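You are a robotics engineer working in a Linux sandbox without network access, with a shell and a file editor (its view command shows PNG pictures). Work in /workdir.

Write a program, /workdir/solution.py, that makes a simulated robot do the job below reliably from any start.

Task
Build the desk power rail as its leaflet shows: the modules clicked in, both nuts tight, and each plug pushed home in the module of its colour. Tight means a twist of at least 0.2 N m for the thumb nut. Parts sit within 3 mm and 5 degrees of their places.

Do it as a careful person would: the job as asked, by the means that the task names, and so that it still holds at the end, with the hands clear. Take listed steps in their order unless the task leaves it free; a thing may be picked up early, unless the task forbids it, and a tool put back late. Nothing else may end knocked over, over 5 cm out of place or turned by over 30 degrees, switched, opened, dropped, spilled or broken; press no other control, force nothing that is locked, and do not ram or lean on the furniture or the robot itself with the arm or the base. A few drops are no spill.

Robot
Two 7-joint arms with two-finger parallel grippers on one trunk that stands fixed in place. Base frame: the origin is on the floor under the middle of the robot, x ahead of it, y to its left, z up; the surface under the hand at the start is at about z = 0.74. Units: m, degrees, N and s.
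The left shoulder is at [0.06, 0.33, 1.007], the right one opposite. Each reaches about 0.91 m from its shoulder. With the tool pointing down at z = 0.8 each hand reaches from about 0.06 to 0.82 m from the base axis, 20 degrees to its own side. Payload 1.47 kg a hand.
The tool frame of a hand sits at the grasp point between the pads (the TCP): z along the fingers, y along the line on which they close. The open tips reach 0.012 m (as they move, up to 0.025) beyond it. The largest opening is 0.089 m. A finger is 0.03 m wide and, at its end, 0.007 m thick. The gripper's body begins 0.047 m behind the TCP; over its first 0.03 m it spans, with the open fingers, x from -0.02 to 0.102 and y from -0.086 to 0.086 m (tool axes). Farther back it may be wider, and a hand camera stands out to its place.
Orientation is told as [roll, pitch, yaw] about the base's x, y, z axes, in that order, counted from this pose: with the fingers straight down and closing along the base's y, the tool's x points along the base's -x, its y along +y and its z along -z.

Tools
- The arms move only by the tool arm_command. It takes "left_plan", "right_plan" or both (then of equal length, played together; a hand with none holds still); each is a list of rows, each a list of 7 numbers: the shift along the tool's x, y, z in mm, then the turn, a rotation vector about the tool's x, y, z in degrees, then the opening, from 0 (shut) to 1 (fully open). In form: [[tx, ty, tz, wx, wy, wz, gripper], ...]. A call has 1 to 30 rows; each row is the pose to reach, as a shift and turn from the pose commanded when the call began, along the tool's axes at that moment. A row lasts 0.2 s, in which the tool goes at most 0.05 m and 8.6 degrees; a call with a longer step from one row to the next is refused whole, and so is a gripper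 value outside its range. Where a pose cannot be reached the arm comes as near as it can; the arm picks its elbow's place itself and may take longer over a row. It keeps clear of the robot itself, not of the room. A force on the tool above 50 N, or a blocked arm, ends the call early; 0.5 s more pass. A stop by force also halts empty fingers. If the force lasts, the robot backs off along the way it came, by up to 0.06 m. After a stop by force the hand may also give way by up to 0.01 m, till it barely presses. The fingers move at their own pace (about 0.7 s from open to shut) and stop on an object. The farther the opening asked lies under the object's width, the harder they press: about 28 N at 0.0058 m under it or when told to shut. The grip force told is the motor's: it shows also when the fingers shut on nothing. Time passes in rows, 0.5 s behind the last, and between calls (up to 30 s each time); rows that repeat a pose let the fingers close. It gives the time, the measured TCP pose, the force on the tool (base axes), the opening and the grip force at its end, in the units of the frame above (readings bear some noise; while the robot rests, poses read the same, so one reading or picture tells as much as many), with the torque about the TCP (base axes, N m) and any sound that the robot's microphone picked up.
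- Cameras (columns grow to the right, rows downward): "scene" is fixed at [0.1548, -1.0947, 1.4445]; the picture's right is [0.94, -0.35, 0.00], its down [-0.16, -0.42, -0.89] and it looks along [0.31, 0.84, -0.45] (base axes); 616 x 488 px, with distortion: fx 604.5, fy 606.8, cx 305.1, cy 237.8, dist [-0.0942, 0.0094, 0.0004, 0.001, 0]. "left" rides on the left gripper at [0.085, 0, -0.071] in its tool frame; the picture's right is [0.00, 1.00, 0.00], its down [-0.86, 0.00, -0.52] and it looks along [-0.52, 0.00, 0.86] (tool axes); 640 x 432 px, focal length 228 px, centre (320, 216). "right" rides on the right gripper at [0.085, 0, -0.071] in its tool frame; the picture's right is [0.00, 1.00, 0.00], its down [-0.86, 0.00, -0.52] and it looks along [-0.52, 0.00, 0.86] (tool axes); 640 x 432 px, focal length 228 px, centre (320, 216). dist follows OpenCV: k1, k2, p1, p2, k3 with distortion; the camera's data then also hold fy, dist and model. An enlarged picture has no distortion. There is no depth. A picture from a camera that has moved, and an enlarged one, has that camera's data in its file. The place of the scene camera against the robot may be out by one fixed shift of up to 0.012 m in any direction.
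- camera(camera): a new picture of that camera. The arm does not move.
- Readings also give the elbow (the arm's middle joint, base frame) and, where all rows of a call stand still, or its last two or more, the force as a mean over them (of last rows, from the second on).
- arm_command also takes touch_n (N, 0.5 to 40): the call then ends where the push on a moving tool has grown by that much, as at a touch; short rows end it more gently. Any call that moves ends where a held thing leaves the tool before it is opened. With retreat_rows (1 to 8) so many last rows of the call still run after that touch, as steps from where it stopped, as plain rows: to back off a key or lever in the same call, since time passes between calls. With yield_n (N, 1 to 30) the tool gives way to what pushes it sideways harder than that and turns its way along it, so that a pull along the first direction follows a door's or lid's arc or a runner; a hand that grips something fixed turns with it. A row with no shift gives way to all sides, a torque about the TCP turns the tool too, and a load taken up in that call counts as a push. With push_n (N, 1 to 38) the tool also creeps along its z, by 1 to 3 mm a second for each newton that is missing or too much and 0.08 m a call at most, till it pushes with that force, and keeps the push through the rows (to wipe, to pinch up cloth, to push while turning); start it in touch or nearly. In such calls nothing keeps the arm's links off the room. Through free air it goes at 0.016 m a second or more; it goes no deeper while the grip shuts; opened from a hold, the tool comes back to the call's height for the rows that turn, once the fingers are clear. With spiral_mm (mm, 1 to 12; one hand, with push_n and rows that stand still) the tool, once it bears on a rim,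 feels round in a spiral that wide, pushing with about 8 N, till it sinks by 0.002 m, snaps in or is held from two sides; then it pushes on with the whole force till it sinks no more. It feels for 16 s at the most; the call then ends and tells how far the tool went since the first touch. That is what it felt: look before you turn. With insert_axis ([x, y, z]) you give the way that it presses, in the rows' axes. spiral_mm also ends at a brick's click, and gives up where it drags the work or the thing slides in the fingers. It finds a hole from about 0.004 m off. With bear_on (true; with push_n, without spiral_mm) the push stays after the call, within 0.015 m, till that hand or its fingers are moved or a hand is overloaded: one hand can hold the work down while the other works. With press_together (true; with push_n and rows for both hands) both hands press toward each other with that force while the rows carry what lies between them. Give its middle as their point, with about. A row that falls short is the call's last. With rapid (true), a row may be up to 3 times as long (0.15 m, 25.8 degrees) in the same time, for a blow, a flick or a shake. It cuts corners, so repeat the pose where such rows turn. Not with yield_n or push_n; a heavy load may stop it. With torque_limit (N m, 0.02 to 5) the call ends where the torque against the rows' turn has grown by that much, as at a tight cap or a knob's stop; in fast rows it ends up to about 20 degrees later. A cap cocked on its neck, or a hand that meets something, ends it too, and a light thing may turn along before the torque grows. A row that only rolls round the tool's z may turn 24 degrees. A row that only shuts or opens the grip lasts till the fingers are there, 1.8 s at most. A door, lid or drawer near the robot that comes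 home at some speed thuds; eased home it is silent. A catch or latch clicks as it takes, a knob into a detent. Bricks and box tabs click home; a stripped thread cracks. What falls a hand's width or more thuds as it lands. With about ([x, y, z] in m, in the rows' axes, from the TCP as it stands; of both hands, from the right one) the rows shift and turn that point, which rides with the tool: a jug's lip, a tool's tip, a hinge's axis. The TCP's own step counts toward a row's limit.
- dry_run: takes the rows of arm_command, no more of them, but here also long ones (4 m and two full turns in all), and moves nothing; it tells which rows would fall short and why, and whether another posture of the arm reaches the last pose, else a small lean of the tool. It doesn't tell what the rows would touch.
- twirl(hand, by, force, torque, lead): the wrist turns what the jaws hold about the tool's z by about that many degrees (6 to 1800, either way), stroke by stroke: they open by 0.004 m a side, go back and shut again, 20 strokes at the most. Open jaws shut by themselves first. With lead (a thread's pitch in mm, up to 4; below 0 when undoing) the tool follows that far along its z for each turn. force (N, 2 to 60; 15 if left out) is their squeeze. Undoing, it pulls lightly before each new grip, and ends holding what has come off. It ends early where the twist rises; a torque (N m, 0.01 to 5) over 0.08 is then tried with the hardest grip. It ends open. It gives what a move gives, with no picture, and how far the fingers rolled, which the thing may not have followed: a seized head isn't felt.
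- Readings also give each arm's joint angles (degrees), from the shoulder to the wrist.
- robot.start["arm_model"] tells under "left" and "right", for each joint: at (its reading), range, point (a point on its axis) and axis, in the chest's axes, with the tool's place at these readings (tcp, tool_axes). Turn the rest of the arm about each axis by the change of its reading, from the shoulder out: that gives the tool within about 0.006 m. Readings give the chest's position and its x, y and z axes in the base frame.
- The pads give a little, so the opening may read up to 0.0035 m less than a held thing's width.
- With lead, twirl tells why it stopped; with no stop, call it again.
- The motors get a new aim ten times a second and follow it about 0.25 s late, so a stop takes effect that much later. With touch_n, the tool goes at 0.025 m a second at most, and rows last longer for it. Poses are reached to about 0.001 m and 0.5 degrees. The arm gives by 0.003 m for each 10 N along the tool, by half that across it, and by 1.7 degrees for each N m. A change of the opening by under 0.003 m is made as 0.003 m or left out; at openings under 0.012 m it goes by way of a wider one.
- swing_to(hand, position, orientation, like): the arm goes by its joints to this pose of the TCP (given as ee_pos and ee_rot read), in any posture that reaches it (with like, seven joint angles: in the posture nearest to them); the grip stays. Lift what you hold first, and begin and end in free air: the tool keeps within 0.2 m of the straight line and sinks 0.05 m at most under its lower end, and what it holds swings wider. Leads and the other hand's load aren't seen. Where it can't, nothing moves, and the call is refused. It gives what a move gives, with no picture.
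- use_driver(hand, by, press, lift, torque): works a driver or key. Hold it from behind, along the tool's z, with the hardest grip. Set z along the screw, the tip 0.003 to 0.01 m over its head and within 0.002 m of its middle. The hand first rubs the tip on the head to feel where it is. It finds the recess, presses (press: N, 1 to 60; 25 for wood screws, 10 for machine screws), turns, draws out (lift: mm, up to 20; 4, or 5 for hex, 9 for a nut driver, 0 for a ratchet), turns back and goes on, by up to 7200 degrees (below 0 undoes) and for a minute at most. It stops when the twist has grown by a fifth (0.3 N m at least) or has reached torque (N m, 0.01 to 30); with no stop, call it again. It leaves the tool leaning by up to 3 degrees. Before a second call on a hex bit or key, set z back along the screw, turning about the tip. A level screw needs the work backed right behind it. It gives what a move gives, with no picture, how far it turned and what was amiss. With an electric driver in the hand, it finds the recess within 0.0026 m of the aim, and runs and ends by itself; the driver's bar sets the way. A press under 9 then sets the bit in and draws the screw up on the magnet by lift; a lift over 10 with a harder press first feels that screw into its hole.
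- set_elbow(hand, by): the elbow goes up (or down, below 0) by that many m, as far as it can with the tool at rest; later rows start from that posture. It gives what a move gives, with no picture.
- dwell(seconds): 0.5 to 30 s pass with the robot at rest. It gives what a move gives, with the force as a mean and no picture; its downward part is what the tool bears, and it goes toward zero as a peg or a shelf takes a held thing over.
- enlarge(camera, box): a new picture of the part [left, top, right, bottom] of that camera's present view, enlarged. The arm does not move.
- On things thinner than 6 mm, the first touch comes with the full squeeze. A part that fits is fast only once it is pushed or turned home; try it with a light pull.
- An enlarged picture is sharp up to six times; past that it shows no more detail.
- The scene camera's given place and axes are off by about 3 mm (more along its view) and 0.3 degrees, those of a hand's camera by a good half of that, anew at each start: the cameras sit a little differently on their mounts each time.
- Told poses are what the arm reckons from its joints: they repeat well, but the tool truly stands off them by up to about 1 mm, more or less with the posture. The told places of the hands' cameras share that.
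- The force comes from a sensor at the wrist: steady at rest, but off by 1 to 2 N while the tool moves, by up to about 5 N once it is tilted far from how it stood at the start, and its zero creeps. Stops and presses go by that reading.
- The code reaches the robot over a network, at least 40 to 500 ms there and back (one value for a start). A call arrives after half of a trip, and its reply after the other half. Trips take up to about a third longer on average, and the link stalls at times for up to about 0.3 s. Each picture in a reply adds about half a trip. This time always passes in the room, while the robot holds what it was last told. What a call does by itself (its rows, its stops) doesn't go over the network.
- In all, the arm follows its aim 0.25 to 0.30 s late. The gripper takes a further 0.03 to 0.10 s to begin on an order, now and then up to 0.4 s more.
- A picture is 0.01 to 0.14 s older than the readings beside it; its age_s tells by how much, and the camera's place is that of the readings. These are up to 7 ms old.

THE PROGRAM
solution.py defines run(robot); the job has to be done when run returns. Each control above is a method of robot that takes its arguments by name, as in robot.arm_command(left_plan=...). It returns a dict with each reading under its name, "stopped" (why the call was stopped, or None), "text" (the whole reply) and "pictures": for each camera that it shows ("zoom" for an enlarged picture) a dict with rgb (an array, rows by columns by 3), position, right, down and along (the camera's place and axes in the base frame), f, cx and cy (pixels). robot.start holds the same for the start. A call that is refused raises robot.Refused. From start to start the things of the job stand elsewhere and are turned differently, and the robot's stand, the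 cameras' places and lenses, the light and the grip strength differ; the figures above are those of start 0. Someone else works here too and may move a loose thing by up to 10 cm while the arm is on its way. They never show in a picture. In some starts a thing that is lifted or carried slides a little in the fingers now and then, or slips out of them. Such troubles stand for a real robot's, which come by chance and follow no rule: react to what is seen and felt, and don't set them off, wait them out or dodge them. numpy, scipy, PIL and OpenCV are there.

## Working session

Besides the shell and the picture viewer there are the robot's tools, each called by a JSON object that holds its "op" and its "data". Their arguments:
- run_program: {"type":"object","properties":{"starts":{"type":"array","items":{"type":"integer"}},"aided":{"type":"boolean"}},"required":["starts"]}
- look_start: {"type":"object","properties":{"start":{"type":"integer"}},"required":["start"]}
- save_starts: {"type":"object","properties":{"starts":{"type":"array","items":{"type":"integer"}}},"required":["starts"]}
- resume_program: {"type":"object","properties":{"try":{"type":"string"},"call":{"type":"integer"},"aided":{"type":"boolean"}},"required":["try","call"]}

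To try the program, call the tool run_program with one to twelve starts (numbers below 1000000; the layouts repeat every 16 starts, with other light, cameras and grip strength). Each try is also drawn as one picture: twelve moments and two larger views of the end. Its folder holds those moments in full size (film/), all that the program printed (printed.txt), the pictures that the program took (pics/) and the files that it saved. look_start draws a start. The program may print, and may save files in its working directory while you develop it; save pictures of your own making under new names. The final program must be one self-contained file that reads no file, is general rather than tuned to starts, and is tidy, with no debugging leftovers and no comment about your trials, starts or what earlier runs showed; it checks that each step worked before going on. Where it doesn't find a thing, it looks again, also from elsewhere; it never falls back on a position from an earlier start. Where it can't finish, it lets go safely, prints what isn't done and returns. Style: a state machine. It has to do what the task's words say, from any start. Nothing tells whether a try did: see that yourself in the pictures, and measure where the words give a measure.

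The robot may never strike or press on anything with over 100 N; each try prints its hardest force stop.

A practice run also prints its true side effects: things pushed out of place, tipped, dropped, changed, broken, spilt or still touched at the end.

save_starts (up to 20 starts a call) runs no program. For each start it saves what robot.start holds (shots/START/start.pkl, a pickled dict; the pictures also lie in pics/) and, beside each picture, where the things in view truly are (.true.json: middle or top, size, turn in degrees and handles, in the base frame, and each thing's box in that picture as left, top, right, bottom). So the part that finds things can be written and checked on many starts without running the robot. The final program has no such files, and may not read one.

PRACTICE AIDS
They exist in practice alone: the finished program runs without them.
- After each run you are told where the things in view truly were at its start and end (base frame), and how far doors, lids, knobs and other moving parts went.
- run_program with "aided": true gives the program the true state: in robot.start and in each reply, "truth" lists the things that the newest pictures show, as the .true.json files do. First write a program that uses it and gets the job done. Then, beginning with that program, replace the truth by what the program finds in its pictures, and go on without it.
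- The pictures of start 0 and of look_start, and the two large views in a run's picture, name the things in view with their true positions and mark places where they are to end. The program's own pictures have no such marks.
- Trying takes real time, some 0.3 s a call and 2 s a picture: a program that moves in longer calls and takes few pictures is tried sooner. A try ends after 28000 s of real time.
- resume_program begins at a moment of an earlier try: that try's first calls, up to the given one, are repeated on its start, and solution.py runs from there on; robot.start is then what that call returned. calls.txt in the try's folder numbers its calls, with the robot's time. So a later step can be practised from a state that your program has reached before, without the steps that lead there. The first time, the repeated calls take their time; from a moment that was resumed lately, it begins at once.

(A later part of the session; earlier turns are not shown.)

```bash
cd /workdir && sed -n 1,270p src/j_job.py
```

```text
# ------------------------------------------------------------ the state machine

SETBACKS_PER_PART, MOVES_PER_PART, TRIES_PER_MOVE = 10, 14, 4
SQUEEZE, NUT_TORQUE = 8 * MM, 0.3
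HEAVIEST, PUSHES = 2.8, (15, 22, 28, 33, 38, 38)
SNAPPING = ("module", "plug")

# A picture that shows nothing of use can leave a fit without a solution; that is a setback like any other.
MISHAPS = (Setback, ValueError, IndexError, cv2.error)


class State(enum.Enum):
    PREPARE = "park the arms and calibrate the hand cameras"
    FIND_RAIL = "find the rail"
    SURVEY = "look over the bench for the loose parts"
    CHOOSE = "take up the leaflet's next step"
    LOCATE = "look closely at the part"
    PLAN = "choose a grasp and where the part goes"
    PICK = "take the part"
    SET_DOWN = "set the part on the table for a better grasp"
    ALIGN = "line the part up over its seat"
    INSERT = "put the part in"
    PRESS = "press the part home with the finger tips"
    TIGHTEN = "screw a nut tight"
    VERIFY = "see that the part sits in its place"
    RECOVER = "free the hand after a setback"
    FINISH = "clear the hands and report"
    DONE = "done"


class Job:
    """Builds the rail; each state is the method of its name and returns the next state."""

    def __init__(self, robot):
        self.link, self.bench = Link(robot), Bench()
        self.arms = [Arm(self.link, side) for side in HANDS]
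        self.planner = Planner(self.bench, self.arms)
        self.arm, self.part, self.move = self.arms[0], None, None
        self.bench_changed = False
        self.setbacks = self.moves = self.tries = self.presses = 0
        self.bias, self.seat, self.trouble = 0.0, None, None

    def run(self, state=State.PREPARE):
        while state is not State.DONE:
            try:
                state = getattr(self, state.name.lower())()
            except MISHAPS as setback:
                self.trouble = f"could not {state.value}: {setback}"
                print(f"Setback with the {self.part.name if self.part else 'rail'}, {self.trouble}.")
                self.setbacks += 1
                self.planner.whim = min(0.3 * (self.setbacks - 1), 1.2)
                state = State.RECOVER if self.setbacks < SETBACKS_PER_PART + 4 else State.FINISH

    # Helpers of the states

    def travel(self, arm, goal, gap=None):
        """Bring an arm's tool to a pose, with the other arm parked, and there have this opening."""
        if arm is not self.arm:
            self.travel(self.arm, self.arm.home)
            self.arm = arm
        if gap is not None:
            arm.opening = min(arm.opening, gap)
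        rows = self.way(arm, goal)
        for rise in (0, 0.06, 0.12):
            if rows is None:
                arm.untangle(rise)
                rows = self.way(arm, goal)
        if rows is None:
            raise Setback("there is no way to the pose")
        arm.arrive(rows)
        if gap is not None:
            arm.set_opening(gap)

    def way(self, arm, goal):
        """Rows to a pose, or None if the arm has to change its posture first."""
        load = self.move if arm.holding else None
        return None if arm.awry and not load else self.planner.route(arm, goal, load)

    def jitter(self):
        """A level shift that makes a second look differ from the first."""
        return 0.06 * (self.planner.vary(3) - self.planner.whim / 2) * [1, 1, 0]

    def look_from(self, arm, eye, yaw):
        """Bring an arm's camera as near to a place as it reaches, with the hand turned about this way."""
        eye, tools, costs = eye + self.jitter(), [], []
        inward = unit((arm.chain.shoulder - eye) * [1, 1, 0])
        for extra, back in itertools.product((0, 15, -15, 30, -30), (0, 0.04, 0.08, 0.12)):
            R = hand_down(yaw + extra, 15)
            tools.append(pose(eye + back * inward - R @ arm.mount[:3, 3], R))
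            costs.append(abs(extra) / 25 + 12 * back)
        self.travel(arm, tools[np.argmin(self.planner.strain(arm, np.array(tools), 0) + costs)], FULL_GAP)

    def look_at(self, places):
        """Two close pictures of each place."""
        pictures = []
        for place in places:
            arm, tools = self.planner.viewpoints(place)
            for tool in tools:
                self.travel(arm, tool, FULL_GAP)
                pictures.append(arm.close_up(place, 0.16))
        return pictures

    def look_at_part(self, part, T):
        ends = (-0.16, 0.16) if part.kind == "fascia" else (0,)
        return self.look_at([apply(T, part.shape.middle + end * X) for end in ends])

    def lost(self, part, reason):
        """A setback after which the part is sought anew, with less trust in the place where it seemed to be."""
        self.bench.decoys.append((part.looks, part.middle))
        self.bench_changed, part.delivered, self.presses = True, False, 0
        part.forget()
        return Setback(reason)

    def gripping(self):
        return abs(self.arm.gap - self.move.width) < 4 * MM

    def see_load(self, also=None):
        """Measure anew how the part sits in the fingers, in a picture that may also show a place."""
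        arm, part = self.arm, self.move.part
        middle = apply(arm.tool @ inverse(self.move.hold), part.shape.middle)
        if part.kind == "fascia":
            picture = arm.picture()
        else:
            centre = middle if also is None else 0.6 * middle + 0.4 * also
            picture = arm.close_up(centre, 0.06 + 1.6 * part.shape.radius)
        if not self.gripping():
            raise Dropped("the part slipped from the fingers")
        score, T = held_pose(part, self.move.hold, picture)
        if score > 0.2:
            self.move = self.move._replace(hold=inverse(T) @ picture.tool)
        return score > 0.2, picture

    def let_go(self):
        """Open the fingers a little and draw them off the part."""
        arm = self.arm
        arm.holding, self.move.part.delivered = False, self.move.final
        arm.set_opening(self.move.width + (8 if self.move.final else 12) * MM)
        arm.withdraw(HOVER * way_out(arm.aim))

    def height_over_seat(self):
        return ((self.arm.tool @ inverse(self.move.hold))[2, 3] - self.seat[2, 3]) / MM

    def inside(self, height):
        """Whether the part has found its way in, at this height (mm) over its seat."""
        return height + self.part.shape.bounds[0, 2] / MM < FITTINGS[self.part.kind].inside

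    def snapped(self):
        """Whether the part has been heard to snap in since it was taken up."""
        self.part.fast |= self.link.snapped and self.part.kind in SNAPPING
        return self.part.fast

    def sink(self):
        """Lower the part until it bears on something; tells whether it has found its way in."""
        for _ in range(3):
            self.arm.feel(-(self.height_over_seat() + 1.5) * MM * Z, 5)
            if self.inside(self.height_over_seat()):
                return True
            self.arm.push(8)
            if self.arm.force[2] > 6:
                break
        return self.inside(self.height_over_seat())

    def find_way_in(self):
        """Lower the part, feeling round if it bears on a rim; a plug's short pin is always felt in."""
        kind = self.part.kind
        found = self.sink() and kind != "plug"
        for radius, margin in () if kind == "module" else ((3, 0.9), (4.5, 0.4), (6, 0)):
            if not found:
                self.arm.push(8)
                self.arm.rub(radius)
                found = self.inside(self.height_over_seat() + margin) if kind == "plug" else self.sink()
        return found

    def push_home(self, aside=0.0, floor=0.0):
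        """Nudge the part (mm) along the rail, then push ever harder till it snaps or the tool is under the floor."""
        self.arm.push(6, aside * MM * self.bench.rail[:3, 0])
        for force in PUSHES:
            self.arm.push(force)
            if force > 20 and (self.snapped() or self.arm.tool[2, 3] < floor):
                break
        self.arm.unload()

    def back_out(self, bias):
        """Lift the part off its seat, to be lined up anew and this much (mm) farther along the rail."""
        self.arm.unload()
        self.tries, self.bias = self.tries + 1, self.bias + bias
        if self.tries >= TRIES_PER_MOVE:
            raise Setback(f"the {self.part.name} does not go in")
        if self.part.kind == "plug" and not self.part.sure_of_way:
            self.move = self.move._replace(hold=HALF_TURN @ self.move.hold)
        rise = FITTINGS[self.part.kind].entry + 16 - self.height_over_seat()
        self.arm.play(self.arm.path(shifted(self.arm.aim, rise * MM * Z), step=8 * MM))
        return State.ALIGN

    def screw_down(self, nut, degrees):
        """Turn a nut that sits on its stud until it is tight; tells whether it is."""
        tips = np.append(nut.pose[:2, 3], self.bench.seat(nut)[2, 3] + 9 * MM)
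        arm, tool = self.planner.upright(tips, 37 * MM, range(0, 360, 45), self.arm)
        self.travel(arm, shifted(tool, 25 * MM * Z), 37 * MM)
        if arm.feel(-25 * MM * Z, 6):
            raise Setback("the fingers met something beside the nut")
        for _ in range(6):
            tight = arm.twirl(degrees, lead=1.0, torque=NUT_TORQUE)
            level = pose(tool[:3, 3], align(arm.aim[:3, 2], -Z) @ arm.aim[:3, :3])
            arm.set_opening(37 * MM)
            arm.line(shifted(level, HOVER * Z if tight else 0))
            if tight:
                return True
        raise Setback("the nut does not come tight")

    # The states

    def prepare(self):
        for arm in self.arms:
            arm.swing(arm.home)
        for arm in self.arms:
            for x, y in ((0.32, 0.10), (0.30, 0.25), (0.34, 0.0)):
                self.travel(arm, pose([x, arm.sign * y, 0.86], hand_down(180, 10)), FULL_GAP)
                if arm.calibrate():
                    break
        return State.FIND_RAIL

    def find_rail(self):
        for x, y in ((0.55, 0), (0.55, -0.15), (0.55, 0.15), (0.48, 0)):
            self.look_from(self.arms[y <= 0], np.array([x, y, 1.15]), 180)
            score, rail = find_rail(self.arm.picture())
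            if score > 0.25:
                self.bench.rail = rail
                pictures = self.look_at(apply(rail, [[0.13, 0, 0.01], [-0.13, 0, 0.01]]))
                rail, score = fit(NESTED_RAIL, rail, pictures, WIDE + WIDE[2:] + FINE, (20, 20, 10, 0.05, 0.05, 5))
                self.bench.rail = rail if score > 0.3 else None
                if score > 0.3:
                    return State.SURVEY
        raise Setback("the rail is not to be seen")

    def survey(self):
        bench, pictures = self.bench, []
        for arm in sorted(self.arms, key=lambda arm: arm is not self.arm):
            views = []
            for out in (0.07, 0.21, 0.35, 0.48):
                eye = np.array([0.59, bench.rail[1, 3] + arm.sign * out, 1.1])
                self.look_from(arm, eye, -90 * arm.sign)
                views.append(arm.picture((320, 135), 1.6))
            if not arm.balance.any():
                arm.balance[:] = bench.white_balance(views)
            pictures += views
        for part in bench.parts:
            if part.delivered:
                continue
            if part.kind == "fascia":
                score, T = bench.find_fascia(part, pictures)
                part.pose = T if score > 0.2 else None
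            elif part.pose is not None and not bench.still_there(part, pictures):
                part.forget()
            if part.kind == "plug" and part.pose is None:
                part.pose = bench.in_holder(part, pictures)
        bench.find_missing(pictures)
        self.bench_changed = False
        return State.CHOOSE

    def choose(self):
        waiting = [part for part in self.bench.parts if not part.placed]
        if not waiting:
            return State.FINISH
        part = waiting[0]
        if part is not self.part:
            self.part, self.planner.whim, self.link.snapped = part, 0.0, False
            self.setbacks = self.moves = self.presses = 0
```

```bash
cd /workdir && sed -n 270,515p src/j_job.py
```

```text
            self.setbacks = self.moves = self.presses = 0
        if part.delivered:
            return State.VERIFY
        twins = [twin for twin in waiting if twin.looks == part.looks and twin.pose is not None]
        if not twins:
            self.bench_changed = True
            raise Setback(f"the {part.name} is not to be seen")
        if part.pose is None or not self.moves:
            twin = min(twins, key=lambda twin: (twin.middle - self.bench.rail[:3, 3]) @ self.bench.rail[:3, 0])
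            part.pose, twin.pose, part.last_seen, twin.last_seen = twin.pose, part.pose, twin.last_seen, part.last_seen
        return State.LOCATE

    def locate(self):
        bench, part = self.bench, self.part
        pictures, place = self.look_at_part(part, part.pose), part.middle
        if part.kind == "fascia":
            score, T = settle_fascia(part.pose, pictures, bench.screens(place, part, span=0.3))
            seen, rail = bench.sight_rail(bench.rail[:3, 3], pictures, [(FASCIA, T)], reach=0.25)
            T = bench.rail @ inverse(rail) @ T if seen > 0.25 else T
        elif part.kind == "plug":
            T = bench.in_holder(part, pictures)
            part.sure_of_way = T is not None
            score, T = (1.0, T) if T is not None else bench.examine(part, place, pictures, reach=32 * MM)
        else:
            score, T = bench.examine(part, place, pictures)
        if score < max(0.27 - 0.02 * self.setbacks, 0.19):
            raise self.lost(part, f"the {part.name} is not where it was seen")
        if part.label:
            labelled = right_way_round(part, T, pictures)
            part.sure_of_way, T = labelled is not None, T if labelled is None else labelled
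        elif part.kind == "plug":
            T = min(T, T @ HALF_TURN, key=lambda way: apart(way, part.pose)[1])
        part.pose = tidy(part, T)
        for other in self.neighbours(part):
            if len(bench.showing(other.middle, pictures)) > 1:
                score, T = bench.examine(other, other.middle, pictures, reach=8 * MM, good=0.4)
                other.pose = tidy(other, T) if score > 0.4 else other.pose
        return State.PLAN

    def neighbours(self, part):
        """The loose parts that lie close enough to get in the fingers' way, the nearest first."""
        loose = [other for other in self.bench.parts if other is not part and other.pose is not None
                 and not other.placed and other.kind not in ("plug", "fascia")]
        ranked = sorted(((np.linalg.norm(other.middle - part.middle), other) for other in loose), key=first)
        return [other for distance, other in ranked if distance < 75 * MM]

    def plan(self):
        self.moves += 1
        if self.moves > MOVES_PER_PART:
            self.trouble = f"the {self.part.name} could not be brought to its place"
            return State.FINISH
        self.planner.whim = max(self.planner.whim, min(0.2 * (self.moves - 3), 1.2))
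        self.move = self.planner.next_move(self.part, self.part.sure_of_way or not self.part.label)
        for other in self.neighbours(self.part):
            self.move = self.move or self.planner.next_move(other, False)
        if self.move is None:
            raise Setback(f"there is no room to grasp the {self.part.name}")
        return State.PICK

    def pick(self):
        part, arm, hold, width, opening = self.move[:5]
        grasp = part.pose @ hold
        self.travel(arm, shifted(grasp, HOVER * way_out(grasp)), opening)
        picture = arm.picture() if part.kind == "fascia" else arm.close_up(part.middle, 0.11)
        score, T = pose_under_hand(part, picture, self.bench.screens(part.middle, part, span=part.shape.radius + 0.06))
        if score < 0.2 or apart(T, part.pose)[0] > 5 * MM:
            raise Setback(f"the {part.name} has moved")
        part.pose, grasp = T, T @ hold
        arm.line(shifted(grasp, 25 * MM * way_out(grasp)))
        if arm.feel(grasp[:3, 3] - arm.aim[:3, 3], 5) and apart(arm.tool, grasp)[0] > 2.5 * MM:
            self.bench_changed = self.setbacks > 0
            raise Setback("the fingers met something")
        self.move = self.move._replace(hold=pose((inverse(T) @ arm.tool)[:3, 3], hold[:3, :3]))
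        arm.set_opening(width - SQUEEZE)
        if not self.gripping():
            arm.set_opening(max(opening, arm.gap + 6 * MM))
            raise self.lost(part, f"the fingers missed the {part.name}")
        arm.holding, self.tries, self.bias = True, 0, 0.5 * (part.kind == "module")
        self.move = self.move._replace(hold=centred(self.move.hold, hold))
        for rise in (7, 15):
            arm.play(arm.path(shifted(arm.aim, rise * MM * Z), step=8 * MM))
            if arm.force[2] < -HEAVIEST and self.bench.within(CHANNEL.bounds, part.middle):
                arm.play(arm.path(part.pose @ self.move.hold))
                self.let_go()
                part.delivered = True
                raise Setback(f"the {part.name} is caught in the rail")
        return State.ALIGN if self.move.final else State.SET_DOWN

    def set_down(self):
        arm, part = self.arm, self.move.part
        self.travel(arm, shifted(self.move.goal @ self.move.hold, 25 * MM * Z))
        self.see_load()
        drop = part.shape.lowest(arm.tool @ inverse(self.move.hold)) - part.shape.lowest(self.move.goal)
        arm.feel(-(drop + 6 * MM) * Z, 3)
        if not self.gripping():
            raise Dropped("the part slipped from the fingers")
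        part.pose = lying_flat(part.shape, arm.tool @ inverse(self.move.hold), [part.shape.lowest(self.move.goal)])
        self.let_go()
        return State.SURVEY if self.bench_changed else State.CHOOSE

    def align(self):
        arm, part, bench = self.arm, self.part, self.bench
        fitting, goal = FITTINGS[part.kind], self.move.goal
        self.travel(arm, shifted(goal @ self.move.hold, (fitting.entry + 16) * MM * Z))
        for height in (fitting.entry + 4, fitting.entry):
            seen, picture = self.see_load(goal[:3, 3])
            load = picture.tool @ inverse(self.move.hold)
            along = 0.01 if part.kind == "fascia" else 2.0
            score, rail = bench.sight_rail(goal[:3, 3], [picture], [(part.shape, load)], along)
            if not seen or score < 0.15:
                raise Setback("the part or its seat is not to be made out")
            seat = rail @ inverse(bench.rail) @ goal
            if part.kind == "nut":
                seat = pose(seat[:3, 3], align(load[:3, 2], Z) @ load[:3, :3])
            tool = shifted(seat, self.bias * MM * rail[:3, 0]) @ self.move.hold
            gap = bench.room(part).clearance(hand_boxes(self.move.width), [bench.rail @ inverse(rail) @ tool])[0]
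            if gap < -0.5 * MM:
                raise Setback("the part has shifted too far in the fingers")
            arm.line(shifted(tool, height * MM * Z))
        self.seat = seat
        return State.INSERT

    def insert(self):
        arm, part, hold = self.arm, self.part, self.move.hold
        if not self.find_way_in():
            return self.back_out(1.0 * (part.kind == "module"))
        home = (self.seat @ hold)[2, 3]
        if part.kind == "module":
            self.push_home(-self.bias - 0.4, home + 2.5 * MM)
            if not self.snapped() and self.height_over_seat() < 2.5:
                self.push_home(-3.5, home + 2.5 * MM)
            if not self.snapped() and self.height_over_seat() > 6:
                return self.back_out(0.0)
        elif part.kind == "plug":
            on_pin = self.height_over_seat() > 2.5
            self.push_home(floor=home - 2 * MM)
            if not on_pin and not self.snapped():
                raise Setback(f"the {part.name} is not held as it seemed to be")
        else:
            arm.unload()
        part.pose = arm.tool @ inverse(hold)
        self.let_go()
        return State.TIGHTEN if part.kind == "nut" else State.VERIFY

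    def press(self):
        part = self.part
        self.presses += 1
        along, _, height = apply(inverse(self.bench.seat(part)), part.pose[:3, 3]) / MM
        on_ridge = part.kind == "module" and not part.fast and height < 3
        wide = part.kind == "module" and part.shape.bounds[1, 0] > 20 * MM
        top = apply(part.pose, [0, 0, part.shape.boxes[:2 if part.kind == "module" else 1, 1, 2].max()])
        arm, tool = self.planner.upright(top, 28 * MM * wide, (90, -90), self.arm)
        self.travel(arm, shifted(tool, 15 * MM * Z), 28 * MM * wide)
        if arm.feel(-19 * MM * Z):
            arm.push(6)
            self.push_home(on_ridge * (3.5 if along < -1 else -3.5))
        elif not part.fast:
            raise self.lost(part, f"the {part.name} is not under the fingers")
        arm.withdraw(HOVER * Z)
        return State.VERIFY

    def tighten(self):
        self.presses += 1
        self.part.fast = self.screw_down(self.part, 1800)
        for nut in self.bench.parts:
            if nut.kind == "nut" and nut.placed:
                self.screw_down(nut, 180)
        return State.VERIFY

    def verify(self):
        bench, part = self.bench, self.part
        offset = bench.offset_from_seat(part, self.look_at_part(part, bench.seat(part)))
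        seat, fast, pressed_twice = bench.seat(part), self.snapped(), self.presses > 1
        shift, tilt, height = (np.inf,) * 3 if offset is None else \
            (np.linalg.norm(offset[:2, 3]) / MM, angle(offset[:3, 2], Z), offset[2, 3] / MM)
        straight = shift < 2.8 and tilt < 4.5
        home = straight and height < FITTINGS[part.kind].home
        if fast:
            part.placed = home or offset is None or pressed_twice
        elif part.kind == "module":
            part.placed = pressed_twice and home and height < 0.8
        else:
            part.placed = home and part.kind in ("block", "fascia")
        if part.placed:
            part.pose = pose([*part.pose[:2, 3], seat[2, 3]], seat[:3, :3]) if part.kind == "nut" else seat
            return State.SURVEY if self.bench_changed else State.CHOOSE
        part.pose = seat if offset is None else seat @ offset
        if part.kind == "nut" and (fast or straight and self.inside(height)):
            return State.TIGHTEN
        if part.kind in SNAPPING and (fast or shift < 4.5 and tilt < 9 and self.inside(height) and not pressed_twice):
            return State.PRESS
        if part.kind == "plug" and pressed_twice and not part.sure_of_way:
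            part.pose = part.pose @ HALF_TURN
        part.delivered, self.presses = False, 0
        if offset is None and part.kind != "fascia":
            part.forget()
        return State.SURVEY if offset is None else State.LOCATE

    def recover(self):
        arm, move = self.arm, self.move
        arm.aim = pose(arm.tool[:3, 3], arm.aim[:3, :3]) if apart(arm.tool, arm.aim)[1] < 2 else arm.tool
        if arm.holding and not self.gripping():
            part = move.part
            part.pose, arm.holding, self.bench_changed = arm.tool @ inverse(move.hold), False, True
            part.delivered = move.final and np.linalg.norm((part.pose - move.goal)[:2, 3]) < 10 * MM
            if not part.delivered and part.kind != "fascia":
                part.forget()
        elif arm.holding and move.final and self.snapped():
            self.let_go()
        elif arm.holding:
            arm.withdraw(30 * MM * Z)
            self.see_load()
            move = self.planner.put_away(self.move) if self.setbacks < SETBACKS_PER_PART + 2 else None
            if move is None:
                return State.FINISH
            self.move = move
            return State.SET_DOWN
        if arm.aim[2, 3] < 0.95:
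            arm.withdraw(HOVER * way_out(arm.aim))
        if self.setbacks >= SETBACKS_PER_PART:
            return State.FINISH
        if self.bench.rail is None:
            return State.PREPARE
        return State.SURVEY if self.part is None or self.bench_changed and not self.part.delivered else State.CHOOSE

    def finish(self):
        try:
            if self.arm.holding:
                self.arm.feel(-0.2 * Z)
                self.let_go()
            self.travel(self.arm, self.arm.home)
        except MISHAPS as setback:
            print(f"The hand could not be parked: {setback}")
        missing = [part.name for part in self.bench.parts if not part.placed]
        print(f"Not done ({self.trouble}): {', '.join(missing)}." if missing else "The power rail is built.")
        return State.DONE


def centred(hold, planned):
    """A hold after the closing fingers have brought the part to their middle."""
    closing = planned[:3, 1]
    return shifted(hold, closing * (closing @ (planned - hold)[:3, 3]))


def run(robot):
    Job(robot).run()
```

```bash
cd /workdir && cat src/i_plan.py
```

```text
# ------------------------------------------------------ planning grasps and moves

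PAD_WIDTH, HOVER, MARGINS = 32.6 * MM, 45 * MM, (14 * MM, 7 * MM)
LEAN_RANGE, DROP_ANGLE = (-35, 64), 15

# For each kind of part: the axes along which the fingers may close as it goes in, how far the hand may
# lean then, and the heights (mm) above its seat at which it is lined up, under which its lowest point has
# found the way in, and under which it is home.
Fitting = collections.namedtuple("Fitting", "axes lean entry inside home")
FITTINGS = {"module": Fitting("y", 16, 32, 10.5, 1.8), "block": Fitting("xy", 21, 42, 6, 5),
            "fascia": Fitting("y", 11, 29, 2.2, 2.2), "nut": Fitting("xy", 26, 17, 8.5, 1.8),
            "plug": Fitting("xy", 61, 21, -1.5, 2.2)}

# `hold` is the tool's pose in the part's frame, `goal` the pose that the part is to be given.
Move = collections.namedtuple("Move", "part arm hold width opening goal final")


def hand_boxes(gap, opening=None):
    return np.concatenate([finger_boxes(gap, opening), HAND_BOXES])


def tilts(poses):
    return np.degrees(np.arccos(np.clip(-poses[..., 2, 2], -1, 1)))


def raised(poses, height):
    return np.array([shifted(T, height * way_out(T)) for T in poses])


@functools.cache
def holds(shape):
    """For each line along which the fingers can close: its name, the width, tool poses and their costs."""
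    if shape is NUT:
        lines = [("x", turn(Z, yaw), 25.2 * MM, box(0, 1, (5, 15))) for yaw in range(0, 180, 30)]
    elif shape is FASCIA:
        lines = [("y", turn(Z, 90), 52 * MM, box(0, 50, (0, 11)))]
        lines += [("one bar", turn(Z, 90), 5.6 * MM, box((y, y), 50, (0, 11))) for y in (-23.2, 23.2)]
    else:
        size = shape.bounds[1] - shape.bounds[0]
        lines = []
        for axis, name in enumerate("xy" if shape is SWITCH else "xyz"):
            wide = np.array([b for b in shape.boxes if axis == 2 or b[1, axis] - b[0, axis] > size[axis] - 1.5 * MM])
            face = np.array([wide[:, 0].min(axis=0), wide[:, 1].max(axis=0)])
            lines.append((name, np.roll(np.eye(3), -axis, axis=1), size[axis], np.roll(face, -axis, axis=1)))
    groups = []
    for name, axes, width, face in lines:
        centre, size = axes @ face.mean(axis=0), face[1] - face[0]
        points = np.array(list(itertools.product([0], *[np.linspace(-0.47, 0.47, 14)] * 2))) * size @ axes.T
        shifts = np.array(list(itertools.product(np.arange(-10.5, 11, 1.75), [0], np.arange(-14, 12, 1.5)))) * MM
        poses, costs = [], []
        for side, spin in itertools.product((1, -1), range(0, 360, 5)):
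            closing, approach = side * axes[:, 0], turn(axes[:, 0], spin) @ -axes[:, 2]
            R = np.column_stack([np.cross(closing, approach), closing, approach])
            local = points @ R - shifts[:, None]
            cover = ((np.abs(local[..., 0]) < PAD_WIDTH / 2) & (local[..., 2] < 0)).mean(axis=1)
            keep = cover > (0.32 if shape is NUT else 0.2)
            poses += [pose(centre + R @ (shift - tip_depth(width) * Z), R) for shift in shifts[keep]]
            costs += list(1.5 * np.maximum(0.7 - cover[keep], 0) + np.abs(shifts[keep] / MM) @ [0.02, 0, 0.004])
        by_its_pin = name == "z" and shape.rounding > 0
        groups.append((name, width, np.array(poses), np.array(costs) + 1.5 * by_its_pin))
    return groups


def best_of_each_turn(poses, costs):
    """Indices of the cheapest pose for each rotation, the cheapest first."""
    order = np.argsort(costs)
    keys = np.round(poses[order, :3, :3].reshape(len(order), 9), 3) + 0.0
    return order[np.sort(np.unique(keys, axis=0, return_index=True)[1])]


def tightness(gaps):
    """The cost of passing close to things; infinite where the hand would touch."""
    return np.where(gaps > 1.2 * MM, 0.8 * (1 - np.minimum(gaps / (4.5 * MM), 1)), np.inf)


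class Planner:
    """Chooses grasps, resting places, viewpoints and routes that are clear and in reach."""

    def __init__(self, bench, arms):
        self.bench, self.arms = bench, arms
        self.chance, self.whim = np.random.default_rng(0), 0.0

    def vary(self, count):
        """Noise on costs, so that a retry is not the same try again."""
        return self.whim * self.chance.random(count)

    @staticmethod
    def strain(arm, poses, height=HOVER):
        """The cost of an arm's posture at these poses and above them; infinite out of reach or by the other arm."""
        slack = arm.chain.solve(np.concatenate([poses, raised(poses, height)]))[1].reshape(2, -1).min(axis=0)
        parked = np.linspace(arm.chain.shoulder, arm.home[:3, 3], 6)[:, :2] * [1, -1]
        hand = np.array([poses[:, :2, 3] - back * poses[:, :2, 2] for back in (0, 0.25)])
        elbow_room = np.linalg.norm(hand[:, :, None] - parked, axis=-1).min(axis=(0, 2))
        slack = np.minimum(slack, (elbow_room - 0.17) / (4 * MM))
        return np.where(slack > 5, np.maximum(30 - slack, 0) / 30, np.inf)

    def grasps(self, part, margin):
        """The clear grasps of a part where it lies, in groups as `holds` gives them."""
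        room = self.bench.room(part)
        for name, width, poses, costs in holds(part.shape):
            tools = part.pose @ poses
            corner = np.abs(tools[:, 2, 0]) * (PAD_WIDTH / 2 - 2 * MM)
            tips = tools[:, 2, 3] + tip_depth(width) * tools[:, 2, 2] - corner
            keep = (tilts(tools) < 62) & (np.abs(tools[:, 2, 1]) < 0.78) & (tips > part.shape.lowest(part.pose))
            if keep.any():
                tools = tools[keep]
                cost = costs[keep] + tightness(room.clearance(hand_boxes(width, width + margin), tools, 5 * MM))
                cost += 0.012 * tilts(tools) + np.abs(tools[:, 2, 1]) + self.vary(len(cost))
                if np.isfinite(cost).any():
                    yield name, width, poses[keep][np.isfinite(cost)], cost[np.isfinite(cost)]

    def seats(self, part):
        """The poses in which a part counts as being in its place."""
        step = 30 if part.kind == "nut" else 360 if part.label or part.kind == "plug" else 180
        return [self.bench.seat(part) @ pose(R=turn(Z, yaw)) for yaw in range(0, 360, step)]

    def direct(self, part, grasps, margin):
        """The best move that takes a part straight to its seat, or None."""
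        fitting, room, options = FITTINGS[part.kind], self.bench.room(part), []
        for (name, width, poses, costs), seat in itertools.product(grasps, self.seats(part)):
            keep = tilts(seat @ poses) < fitting.lean
            if name in fitting.axes and keep.any():
                tools = seat @ poses[keep]
                cost = costs[keep] + tightness(room.clearance(hand_boxes(width, width + 8 * MM), tools, 5 * MM))
                cost += 0.05 * tilts(tools) - 0.15 * tools[:, :3, 0] @ seat[:3, 0] * (part.kind == "module")
                options += [(cost[i], poses[keep][i], width, seat)
                            for i in best_of_each_turn(tools, cost) if np.isfinite(cost[i])]
        options = sorted(options, key=first)[:150]
        if not options:
            return None
        costs, poses, widths, seats = map(np.array, zip(*options))
        totals = np.array([costs + self.strain(arm, part.pose @ poses) + 1.5 * self.strain(arm, seats @ poses)
                           + 0.3 * (arm.sign * part.pose[1, 3] < 0) for arm in self.arms])
        a, i = np.unravel_index(totals.argmin(), totals.shape)
        if np.isfinite(totals[a, i]):
            return Move(part, self.arms[a], poses[i], widths[i], widths[i] + margin, seats[i], True)

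    def lean_to_seat(self, part, T):
        """How far the hand would lean to seat a part that it took up in this pose; 180 degrees if it could not."""
        actual, part.pose = part.pose, T
        move = self.direct(part, self.grasps(part, MARGINS[0]), MARGINS[0])
        part.pose = actual
        return tilts(move.goal @ move.hold) if move else 180

    @staticmethod
    def set_downs(part, width, poses):
        """For each face that these grasps can bring down: the hand's leans and their costs."""
        closing = poses[0, :3, 1]
        across = Z if abs(closing[2]) < 0.5 else X
        hand = np.vstack([corners(b) for b in hand_boxes(width)])
        for up in (turn(closing, spin) @ across for spin in (0, 90, 180, 270)):
            rise = abs(up[2]) if part.kind == "block" else up[2]
            if part.kind == "plug" and abs(rise) > 0.5 or part.kind == "fascia" and rise < 0.5:
                continue
            wanted = np.degrees(np.arctan2(poses[:, :3, 0] @ up, -poses[:, :3, 2] @ up))
            for slant in (0,) if part.kind == "fascia" else (0, 0.5 * DROP_ANGLE, DROP_ANGLE):
                leans = wanted - slant * np.sign(wanted)
                tool_up = np.column_stack([np.sin(np.radians(leans)), 0 * leans, -np.cos(np.radians(leans))])
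                part_up = np.einsum("njk,nk->nj", poses[:, :3, :3], tool_up)
                gaps = (tool_up @ hand.T).min(axis=1) + (poses[:, :3, 3] * part_up).sum(axis=1) \
                    - (part_up @ part.shape.hull.T).min(axis=1)
                costs = 10 * (1 - rise) + 0.5 * abs(up[1]) + 0.012 * np.abs(leans) + 0.025 * slant + tightness(gaps)
                yield leans, np.where((leans > LEAN_RANGE[0]) & (leans < LEAN_RANGE[1]), costs, np.inf)

    def resting_place(self, part, arm, hold, width, lean, start):
        """A free pose on the table for the part in this hold, where an arm that reaches its seat can take it."""
        bench, seat = self.bench, self.bench.seat(part)
        room, level = bench.room(part), bench.rail[2, 3] + TABLE * MM
        spots = apply(bench.rail, np.array(list(itertools.product(range(-300, 301, 50), (-145, -205), [TABLE]))) * MM)
        others = Room(bench.known(part) + [(BOARD, bench.rail)])
        spots = spots[others.distances(spots).min(axis=1) > 55 * MM]
        above = np.array([pose(p + 0.03 * Z, hand_down(180)) for p in (seat[:3, 3] + 0.03 * Z, *spots)])
        strains = np.array([self.strain(other, above) for other in self.arms])
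        onward = (strains[:, :1] + strains[:, 1:]).min(axis=0) + 2 * np.linalg.norm(spots - seat[:3, 3], axis=1)
        goals = np.array([part.shape.resting(hand_down(yaw, lean) @ hold[:3, :3].T, spot, level)
                          for spot in spots for yaw in range(0, 360, 30)]).reshape(-1, 4, 4)
        tools = goals @ hold
        costs = np.repeat(onward, 12) + 2 * np.linalg.norm(tools[:, :3, 3] - start[:3, 3], axis=1)
        costs += self.vary(len(tools)) + 0.1 * (1 - tools[:, :3, 1] @ start[:3, 1])
        costs += np.where(others.clearance(part.shape.solids, goals) > 12 * MM, 0, np.inf)
        costs += 3 * tightness(others.clearance(hand_boxes(width, width + 12 * MM), tools) / 3)
        costs += np.where(room.clearance(HAND_BOXES, tools) > 4 * MM, 0, np.inf)
        keep = np.isfinite(costs)
        if keep.any():
            costs[keep] += 1.5 * self.strain(arm, tools[keep])
            best = [i for i in best_of_each_turn(goals, costs) if np.isfinite(costs[i])]
            if part.kind == "plug":
                best.sort(key=lambda i: costs[i] + 0.05 * self.lean_to_seat(part, goals[i]))
            return goals[best[0]] if best else None

    def transfer(self, part, grasps, margin):
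        """The best move that sets a part down on the table, as nearly upright as can be, or None."""
        options = []
        for _, width, poses, costs in grasps:
            for leans, extra in self.set_downs(part, width, poses):
                options += [(costs[i] + extra[i], poses[i], width, leans[i])
                            for i in best_of_each_turn(poses, costs + extra) if np.isfinite(extra[i])]
        if not options:
            return None
        costs, poses, widths, leans = map(np.array, zip(*sorted(options, key=first)[:600]))
        totals = np.array([costs + self.strain(arm, part.pose @ poses) + 0.3 * (arm.sign * part.pose[1, 3] < 0)
                           for arm in self.arms])
        for a, i in list(zip(*np.unravel_index(np.argsort(totals, axis=None), totals.shape)))[:8]:
            if np.isfinite(totals[a, i]):
                goal = self.resting_place(part, self.arms[a], poses[i], widths[i], leans[i], part.pose @ poses[i])
                if goal is not None:
                    return Move(part, self.arms[a], poses[i], widths[i], widths[i] + margin, goal, False)

    def next_move(self, part, may_seat=True):
        """A move that brings the part to its seat or nearer to being seated, or None."""
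        for margin in MARGINS:
            grasps = list(self.grasps(part, margin))
            move = may_seat and self.direct(part, grasps, margin) or self.transfer(part, grasps, margin)
            if move:
                return move

    def put_away(self, move):
        """A place on the table for a part that is already in the hand, or None."""
        part, start = move.part, move.arm.tool
        ways = [(costs[0], leans[0]) for leans, costs in self.set_downs(part, move.width, move.hold[None])]
        for cost, lean in sorted(ways)[:3]:
            goal = self.resting_place(part, move.arm, move.hold, move.width, lean if np.isfinite(cost) else 0, start)
            if goal is not None:
                return move._replace(goal=goal, final=False)

    def viewpoints(self, place, baseline=0.16):
        """An arm and two poses of its tool from which the camera sees the place."""
        options = []
        jitter = 0.08 * (self.vary(3) - self.whim / 2)
        for yaw, lean, back, height in itertools.product((180, 135, -135, 90, -90), (0, 15, 30, 45),
                                                         (-0.08, -0.04, 0, 0.05, 0.1, 0.15), (0.2, 0.27)):
            R = hand_down(yaw, lean)
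            eyes = place + jitter + np.array([[-back, side * baseline / 2, height] for side in (-1, 1)])
            local = (place - eyes) @ R @ NOMINAL_MOUNT[:3, :3]
            if (np.abs(local[:, :2] / local[:, 2:] - [0, -0.3]) < [0.8, 0.36]).all():
                cost = abs(yaw % 360 - 180) / 90 + abs(lean - 15) / 45 + 8 * abs(back) + 30 * height
                options.append((cost, [pose(eye - R @ NOMINAL_MOUNT[:3, 3], R) for eye in eyes]))
        costs, pairs = map(np.array, zip(*options))
        tools = pairs.reshape(-1, 4, 4)
        blocked = np.where(self.bench.room().clearance(hand_boxes(FULL_GAP), tools) > 14 * MM, 0, np.inf)
        totals = np.array([costs + (self.strain(arm, tools, 0) + blocked).reshape(-1, 2).sum(axis=1)
                           + 0.3 * (arm.sign * place[1] < 0) for arm in self.arms])
        a, i = np.unravel_index(totals.argmin(), totals.shape)
        if not np.isfinite(totals[a, i]):
            raise Setback("no view of the place is in reach")
        return self.arms[a], sorted(pairs[i], key=lambda T: apart(T, self.arms[a].aim)[0])

    def upright(self, tips, gap, yaws, present):
        """An arm, the present one if it can, and a pose of its tool with the finger tips straight down at a place."""
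        tools = np.array([pose(tips + tip_depth(gap) * Z, hand_down(heading(self.bench.rail) + yaw)) for yaw in yaws])
        costs = tightness(self.bench.room().clearance(hand_boxes(gap), raised(tools, 3 * MM), 5 * MM))
        costs += [apart(T, present.aim)[1] / 500 for T in tools]
        totals = np.array([costs + self.strain(arm, tools) + 0.5 * (arm is not present) for arm in self.arms])
        a, i = np.unravel_index(totals.argmin(), totals.shape)
        if not np.isfinite(totals[a, i]):
            raise Setback("there is no room for the fingers")
        return self.arms[a], tools[i]

    def route(self, arm, goal, load=None):
        """Rows that go up, across and down to the goal, no higher than it takes to be clear."""
        room = self.bench.room(*([load.part] if load else [])) if self.bench.rail is not None else None
        start, step, best = arm.aim, 25 * MM if load else ROW_SHIFT, (-np.inf, None)
        carried = [(hand_boxes(*sorted([arm.gap, arm.opening])), np.eye(4))]
        if load:
            carried.append((load.part.shape.solids, inverse(load.hold)))
        for lift in np.array([0, 12, 25, 40, 60, 85, 120, 160]) * MM:
            top = min(start[2, 3], goal[2, 3]) + lift
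            up, over = (shifted(T, max(top - T[2, 3], 0) * Z) for T in (start, goal))
            for wind in (0, -1, 1):
                across = np.array([up, *arm.path(over, up, 15 * MM, wind)])
                if room and any(room.clearance(boxes, across @ T).min() < 12 * MM for boxes, T in carried):
                    continue
                legs = [(a, b, w) for a, b, w in ((start, up, 0), (up, over, wind), (over, goal, 0))
                        if w or apart(a, b)[0] > 0.5 * MM or apart(a, b)[1] > 0.3]
                rows = [T for a, b, w in legs for T in arm.path(b, a, step, w)] or [goal]
                slack = arm.follows(rows)
                best = max(best, (slack, rows), key=first)
                if slack > 4:
                    return rows
        if best[0] > -20:
            return best[1]
```

```bash
cd /workdir && cat dev/build.py; cat dev/sheet.py; ls dev; python3 dev/sheet.py 035_start255 74 140; ls view | head -30
```

```text
import glob,sys,pickle,base64
src=''.join(open(f).read() for f in sorted(glob.glob('/workdir/src/[a-j]_*.py')))
if 'final' not in sys.argv:
    w=open('/workdir/dev/wrap.py').read()
    for a in sys.argv[1:]:
        if a.endswith('.pkl'):
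            s=pickle.load(open(a,'rb')); n=int(a.split('start')[1].split('/')[0])%16
            st=pickle.load(open(f'/workdir/shots/{n}/start.pkl','rb')); st={k:v for k,v in st.items() if k not in('pictures','truth')}
            w=w.replace('RESUME = None','RESUME = %r'%base64.b64encode(pickle.dumps((s,st))).decode()); print('resume at call',s['calls'],s['state'])
        elif a.endswith('.py'): w+=open(a).read()
    src+=w
open('/workdir/solution.py','w').write(src)
compile(src,'solution.py','exec')
import sys,glob,os,cv2,numpy as np
d='runs/'+sys.argv[1]; a,b=int(sys.argv[2]),int(sys.argv[3])
ps=sorted(glob.glob(d+'/pics/*.png'),key=lambda p:int(os.path.basename(p).split('_')[0]))
ps=[p for p in ps if a<=int(os.path.basename(p).split('_')[0])<=b]
tiles=[]
for p in ps:
    im=cv2.resize(cv2.imread(p),(320,216)); cv2.putText(im,os.path.basename(p)[:-4],(4,16),0,0.55,(0,255,255),2); tiles.append(im)
while len(tiles)%6: tiles.append(np.zeros_like(tiles[0]))
cv2.imwrite('view/sheet.png',np.vstack([np.hstack(tiles[i:i+6]) for i in range(0,len(tiles),6)]))
print(len(ps))
base.py
brief.sh
build.py
common.py
dbg.py
e1.py
e2.py
e3.py
e4.py
e5.py
e6.py
ed.py
ins.py
last.py
lib.py
lint.py
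map.py
models0.py
mont.py
probe_head.txt
seg.py
sheet.py
show.py
summ.py
t1.py
t10.py
t11.py
t12.py
t13.py
t14.py
t15.py
t16.py
t17.py
t2.py
t20.py
t21.py
t22.py
t23.py
t24.py
t25.py
t26.py
t27.py
t28.py
t3.py
t30.py
t31.py
t32.py
t33.py
t34.py
t35.py
t36.py
t37.py
t38.py
t39.py
t4.py
t40.py
t41.py
t42.py
t43.py
t43s.py
t44.py
t45.py
t46.py
t47.py
t48.py
t49.py
t5.py
t50.py
t51.py
t52.py
t53.py
t6.py
t60.py
t61.py
t62.py
t63.py
t64.py
t65.py
t66.py
t67.py
t68.py
t7.py
t70.py
t71.py
t72.py
t8.py
t9.py
wrap.py
x_drop.py
x_probe.py
x_rev.py
x_short.py
x_swing.py
x_swing2.py
15
a.png
b.png
fas_020_start48.png
fas_020_start49.png
fas_020_start53.png
fas_020_start61.png
last.png
leaf_a.png
leaf_b.png
leaf_big.png
leaf_c.png
leaf_small.png
left_0.png
left_1.png
left_2.png
left_3.png
right_0.png
right_1.png
right_2.png
right_3.png
scene_0.png
scene_1.png
scene_2.png
scene_3.png
sheet.png
show.png
show_a.png
t30.png
```

```bash
cd /workdir && cat dev/wrap.py; cat dev/x_swing2.py; cat > solution.py <<'E'
import pickle
def run(robot):
    s=robot.start
    print(s['text'])
    pickle.dump({k:v for k,v in s.items() if k!='pictures'},open('r.pkl','wb'))
E
```

```text
# ---- development logging
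import pickle, time, traceback, os
_LOG = open('log.txt', 'w')
_S = dict(calls=0, job=None, truth={}, t0=time.time())
np.set_printoptions(precision=1, suppress=True, linewidth=250)
def say(*a): print(*a, file=_LOG, flush=True)
def _notes(reply):
    return [l[:150] for l in reply['text'].split('\n') if l and not l.startswith(('left_', 'right_', 'time', 'chest')) and 'joints allow' not in l]
def _p(T): return '%s r%s' % (T[:3, 3] / MM, rotvec(T[:3, :3]))
_call = Link.__call__
def _logged(self, name, **k):
    _S['calls'] += 1
    r = _call(self, name, **k)
    job = _S['job']
    for t in r.get('truth', []): _S['truth'].setdefault(t['name'], {}); _S['last'] = r['truth']
    if name in ('camera', 'enlarge'): return r
    side = k.get('hand') or ('left' if 'left_plan' in k else 'right')
    g = lambda n: r[f'{side}_{n}']
    opts = {a: (np.round(b, 2).tolist() if not isinstance(b, str) else b) for a, b in k.items() if not a.endswith('_plan') and a not in ('hand', 'like', 'position', 'orientation', 'insert_axis')}
    n = [x.replace('; the commanded pose', '|').split('|')[0] for x in _notes(r)]
    say('    #%d t%.0f %s %s%s %s' % (_S['calls'], r['time'], side[0], name[:3], len(k.get(side + '_plan', [])), opts or ''), np.array(g('ee_pos')) / MM, g('ee_rot'), 'F', g('contact_force'), 'gap %.1f' % (g('finger_gap') / MM), 'J', np.round(g('joint angles')).astype(int).tolist(), n or '')
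    return r
Link.__call__ = _logged
_wrap = Arm.wrap
def _keep(self, shot):
    p = _wrap(self, shot); p.name = 'p%04d' % _S['calls']
    pickle.dump(dict(f=p.f, cx=p.centre[0], cy=p.centre[1], camera=p.camera, tool=p.tool, gap=p.gap, balance=self.balance, extra=_S.pop('last', None),
                     png=cv2.imencode('.png', p.rgb[:, :, ::-1])[1].tobytes()), open(p.name + '.pkl', 'wb'))
    say('    #%d picture' % _S['calls'])
    return p
Arm.wrap = _keep
def _snapshot(job, state):
    b = job.bench; ix = lambda p: None if p is None else b.parts.index(p)
    return dict(state=state.name, rail=b.rail, parts=[{k: v for k, v in vars(p).items() if k not in ('shape', 'looks')} for p in b.parts],
                arms=[{k: (v if k != 'told_mounts' else v[-20:]) for k, v in vars(a).items() if k not in ('link', 'chain')} for a in job.arms], arm=job.arms.index(job.arm), part=ix(job.part),
                move=None if job.move is None else (ix(job.move.part), job.arms.index(job.move.arm), *job.move[2:]), whim=job.planner.whim,
                job={k: v for k, v in vars(job).items() if k not in ('link', 'bench', 'arms', 'planner', 'arm', 'part', 'move')}, calls=_S['calls'])
def _restore(job, s):
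    b = job.bench; b.rail = s['rail']
    for p, d in zip(b.parts, s['parts']): vars(p).update(d)
    for a, d in zip(job.arms, s['arms']): vars(a).update(d)
    job.arm = job.arms[s['arm']]; job.part = None if s['part'] is None else b.parts[s['part']]
    job.move = None if s['move'] is None else Move(b.parts[s['move'][0]], job.arms[s['move'][1]], *s['move'][2:])
    job.planner.whim = s['whim']; vars(job).update(s['job']); _S['calls'] = s['calls']
    return State[s['state']]
def _state(state):
    f = getattr(Job, state.name.lower())
    def g(self):
        say('%s %s  call %d t%.0f real %.0f' % (state.name, self.part.name if self.part else '', _S['calls'], self.link.readings['time'], time.time() - _S['t0']))
        pickle.dump(_snapshot(self, state), open('s%04d_%s.pkl' % (_S['calls'], state.name), 'wb'))
        try: r = f(self)
        except MISHAPS as e:
            say('  !!SETBACK', state.name, self.part.name if self.part else '', e if isinstance(e, Setback) else 'EXCEPTION ' + traceback.format_exc()); raise
        if state is State.PLAN and self.move:
            m = self.move; say('  move', m.part.name, m.arm.side, 'final' if m.final else 'transfer', 'w%.0f' % (m.width / MM), 'lean %.0f>%.0f' % (tilts(m.part.pose @ m.hold), tilts(m.goal @ m.hold)), 'goal', _p(m.goal))
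        if state is State.LOCATE: say('  located', self.part.middle / MM, 'tilt %.0f' % angle(self.part.pose[:3, 2], Z), 'head %.0f' % heading(self.part.pose), self.part.sure_of_way)
        if state is State.FIND_RAIL: say('  rail', _p(self.bench.rail))
        if state is State.SURVEY: say('  survey', [(p.name[:10], None if p.pose is None else np.round(p.middle / MM).astype(int).tolist()) for p in self.bench.parts if not p.placed])
        return r
    setattr(Job, state.name.lower(), g)
for _s in State:
    if _s is not State.DONE: _state(_s)
def _trace(owner, name, fmt):
    f = getattr(owner, name) if owner else globals()[name]
    def g(*a, **k):
        r = f(*a, **k); say('  ' + name, fmt(r, *a, **k)); return r
    setattr(owner, name, g) if owner else globals().__setitem__(name, g)
_trace(None, 'held_pose', lambda r, part, hold, pic: '%.2f shift(tool) %s' % (r[0], _p(inverse(pic.tool) @ r[1] @ hold)))
_trace(None, 'pose_under_hand', lambda r, part, pic, scr: '%.2f moved %s' % (r[0], (apply(r[1], part.shape.middle) - part.middle) / MM))
_trace(Bench, 'find_fascia', lambda r, *a: '%.2f %s' % (r[0], _p(r[1])))
_trace(None, 'find_rail', lambda r, pic: '%.2f %s' % (r[0], _p(r[1])))
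_trace(Bench, 'sight_rail', lambda r, b, place, *a, **k: '%.2f off %s r%s' % (r[0], (apply(r[1] @ inverse(b.rail), place) - place) / MM, rotvec((inverse(b.rail) @ r[1])[:3, :3])))
_trace(Bench, 'offset_from_seat', lambda r, *a: 'None' if r is None else _p(r))
_trace(Bench, 'examine', lambda r, b, part, *a, **k: '%s %.2f %s tilt %.0f' % (part.name, r[0], apply(r[1], part.shape.middle) / MM, angle(r[1][:3, 2], Z)))
_trace(Job, 'height_over_seat', lambda r, j: '%.1f' % r)
_trace(Arm, 'calibrate', lambda r, a: '%s %s' % (r, _p(inverse(NOMINAL_MOUNT) @ a.mount)))
_fit = fit
def fit(*a, **k):
    r = _fit(*a, **k)
    import sys
    who = sys._getframe(1).f_code.co_name
    if who in ('pick', 'locate', 'find_rail'): say('  fit', who, '%.2f' % r[1], 'moved', (apply(r[0], a[0].middle) - apply(a[1], a[0].middle)) / MM, '%.1f deg' % apart(r[0], a[1])[1])
    return r
RESUME = None
def run(robot):
    job = _S['job'] = Job(robot) if RESUME is None else None
    try:
        if RESUME is None: job.run()
        else:
            import base64
            s, first_readings = pickle.loads(base64.b64decode(RESUME))
            robot.start.update({k: v for k, v in first_readings.items() if k not in robot.start})
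            job = _S['job'] = Job(robot); job.run(_restore(job, s))
    except Exception:
        say(traceback.format_exc()); raise
    say('END', job.trouble, [p.name for p in job.bench.parts if not p.placed])

def run(robot):
    job = _S['job'] = Job(robot)
    rng = np.random.default_rng(int(abs(robot.start['left_ee_pos'][0]) * 1e4))
    for arm in job.arms: arm.swing(arm.home)
    job.bench.rail = None
    stats = collections.Counter()
    def sw(arm, goal, like=True):
        k = {}
        if like is True: k['like'] = np.degrees(arm.chain.solve([goal])[0][0]).tolist()
        elif like is not False: k['like'] = like
        e = Rotation.from_matrix(goal[:3, :3] @ FINGERS_DOWN).as_euler('xyz', degrees=True)
        try: r = job.link('swing_to', hand=arm.side, position=goal[:3, 3].tolist(), orientation=e.tolist(), **k)
        except Setback as x: return False
        arm.aim = arm.tool if r['stopped'] else goal
        return True
    P = {k: np.array(v) for k, v in {729: [[0.686885159057363, -0.7042334089201083, 0.17956637777575418, 0.5624639743022026], [-0.6802248040678388, -0.7099617461624241, -0.18234180792366916, -0.3473271600168142], [0.2558964521004771, 0.003102377598772743, -0.9666992195381267, 0.8537131569842525], [0.0, 0.0, 0.0, 1.0]], 731: [[0.6871300588123256, -0.7042868959764249, 0.17841594780865955, 0.5623614772953671], [-0.6804084253462582, -0.7099064713013942, -0.18187131913039034, -0.18727814750382576], [0.2547482227502195, 0.003573536105190081, -0.9670008132599006, 0.8537893433247784], [0.0, 0.0, 0.0, 1.0]], 733: [[0.6467305760977693, -0.0001657086878131802, 0.7627185158896294, 0.5942809156598532], [0.0011299116579224799, -0.9999986709317894, -0.0011753443326299748, -0.3124794919385402], [0.7627176969494633, 0.0016219356601720747, -0.6467295293125416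, 0.8121511991781052], [0.0, 0.0, 0.0, 1.0]], 761: [[0.860745455356046, -0.4533908980535772, -0.23141727387142938, 0.40540600984986463], [-0.41440013862440106, -0.8881399957488902, 0.19869542787703645, -0.11846861283765633], [-0.29561763511670025, -0.07512683617278282, -0.9523477160652393, 0.8609108111442875], [0.0, 0.0, 0.0, 1.0]], 766: [[0.45103296034876533, -0.8662425650443578, -0.2149257713360603, 0.39210246860549464], [-0.7856895268952129, -0.4996049716899831, 0.3648106900706554, -0.14911483121889035], [-0.423392531826207, 0.004323282089174263, -0.9059360204924912, 0.7959669077502608], [0.0, 0.0, 0.0, 1.0]]}.items()}
    arm = job.arm = job.arms[1]
    T = shifted(P[766], 0.04 * Z)
    for i in range(6):
        say('CASE', i)
        for k in (729, 731, 733): job.travel(arm, P[k])
        say('route', job.planner.route(arm, T) is not None, [arm.follows(arm.path(T, None, 25 * MM, w)) for w in (0, -1, 1)], 'awry', arm.awry, np.degrees(arm.chain.solve([arm.aim])[0]))
        arm.withdraw(max(0.96 - arm.aim[2, 3], 0.01) * Z)
        arm.withdraw(min(0.5 - arm.aim[0, 3], -0.01) * X)
        here = arm.aim
        def upright():
            try: arm.line(pose(here[:3, 3], align(here[:3, 2], -Z) @ here[:3, :3])); return True
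            except Setback: return False
        alts = [('high', lambda: sw(arm, shifted(arm.home, [0.1, -0.1 * arm.sign, 0.15]))),
                ('level', lambda: sw(arm, pose(here[:3, 3], hand_down(180)))),
                ('same', lambda: sw(arm, shifted(here, 0.02 * Z))),
                ('goal', lambda: sw(arm, shifted(T, 0.12 * Z))),
                ('any', lambda: sw(arm, arm.home, False)), ('upright', upright)]
        if sw(arm, arm.home): say('HOME at once'); continue
        say('ALT', alts[i][0], alts[i][1]())
        say('HOME', sw(arm, arm.home))
        for _ in range(8):
            try: job.travel(arm, arm.home); sw(arm, arm.home); break
            except Setback: arm.withdraw(0.03 * Z)
```

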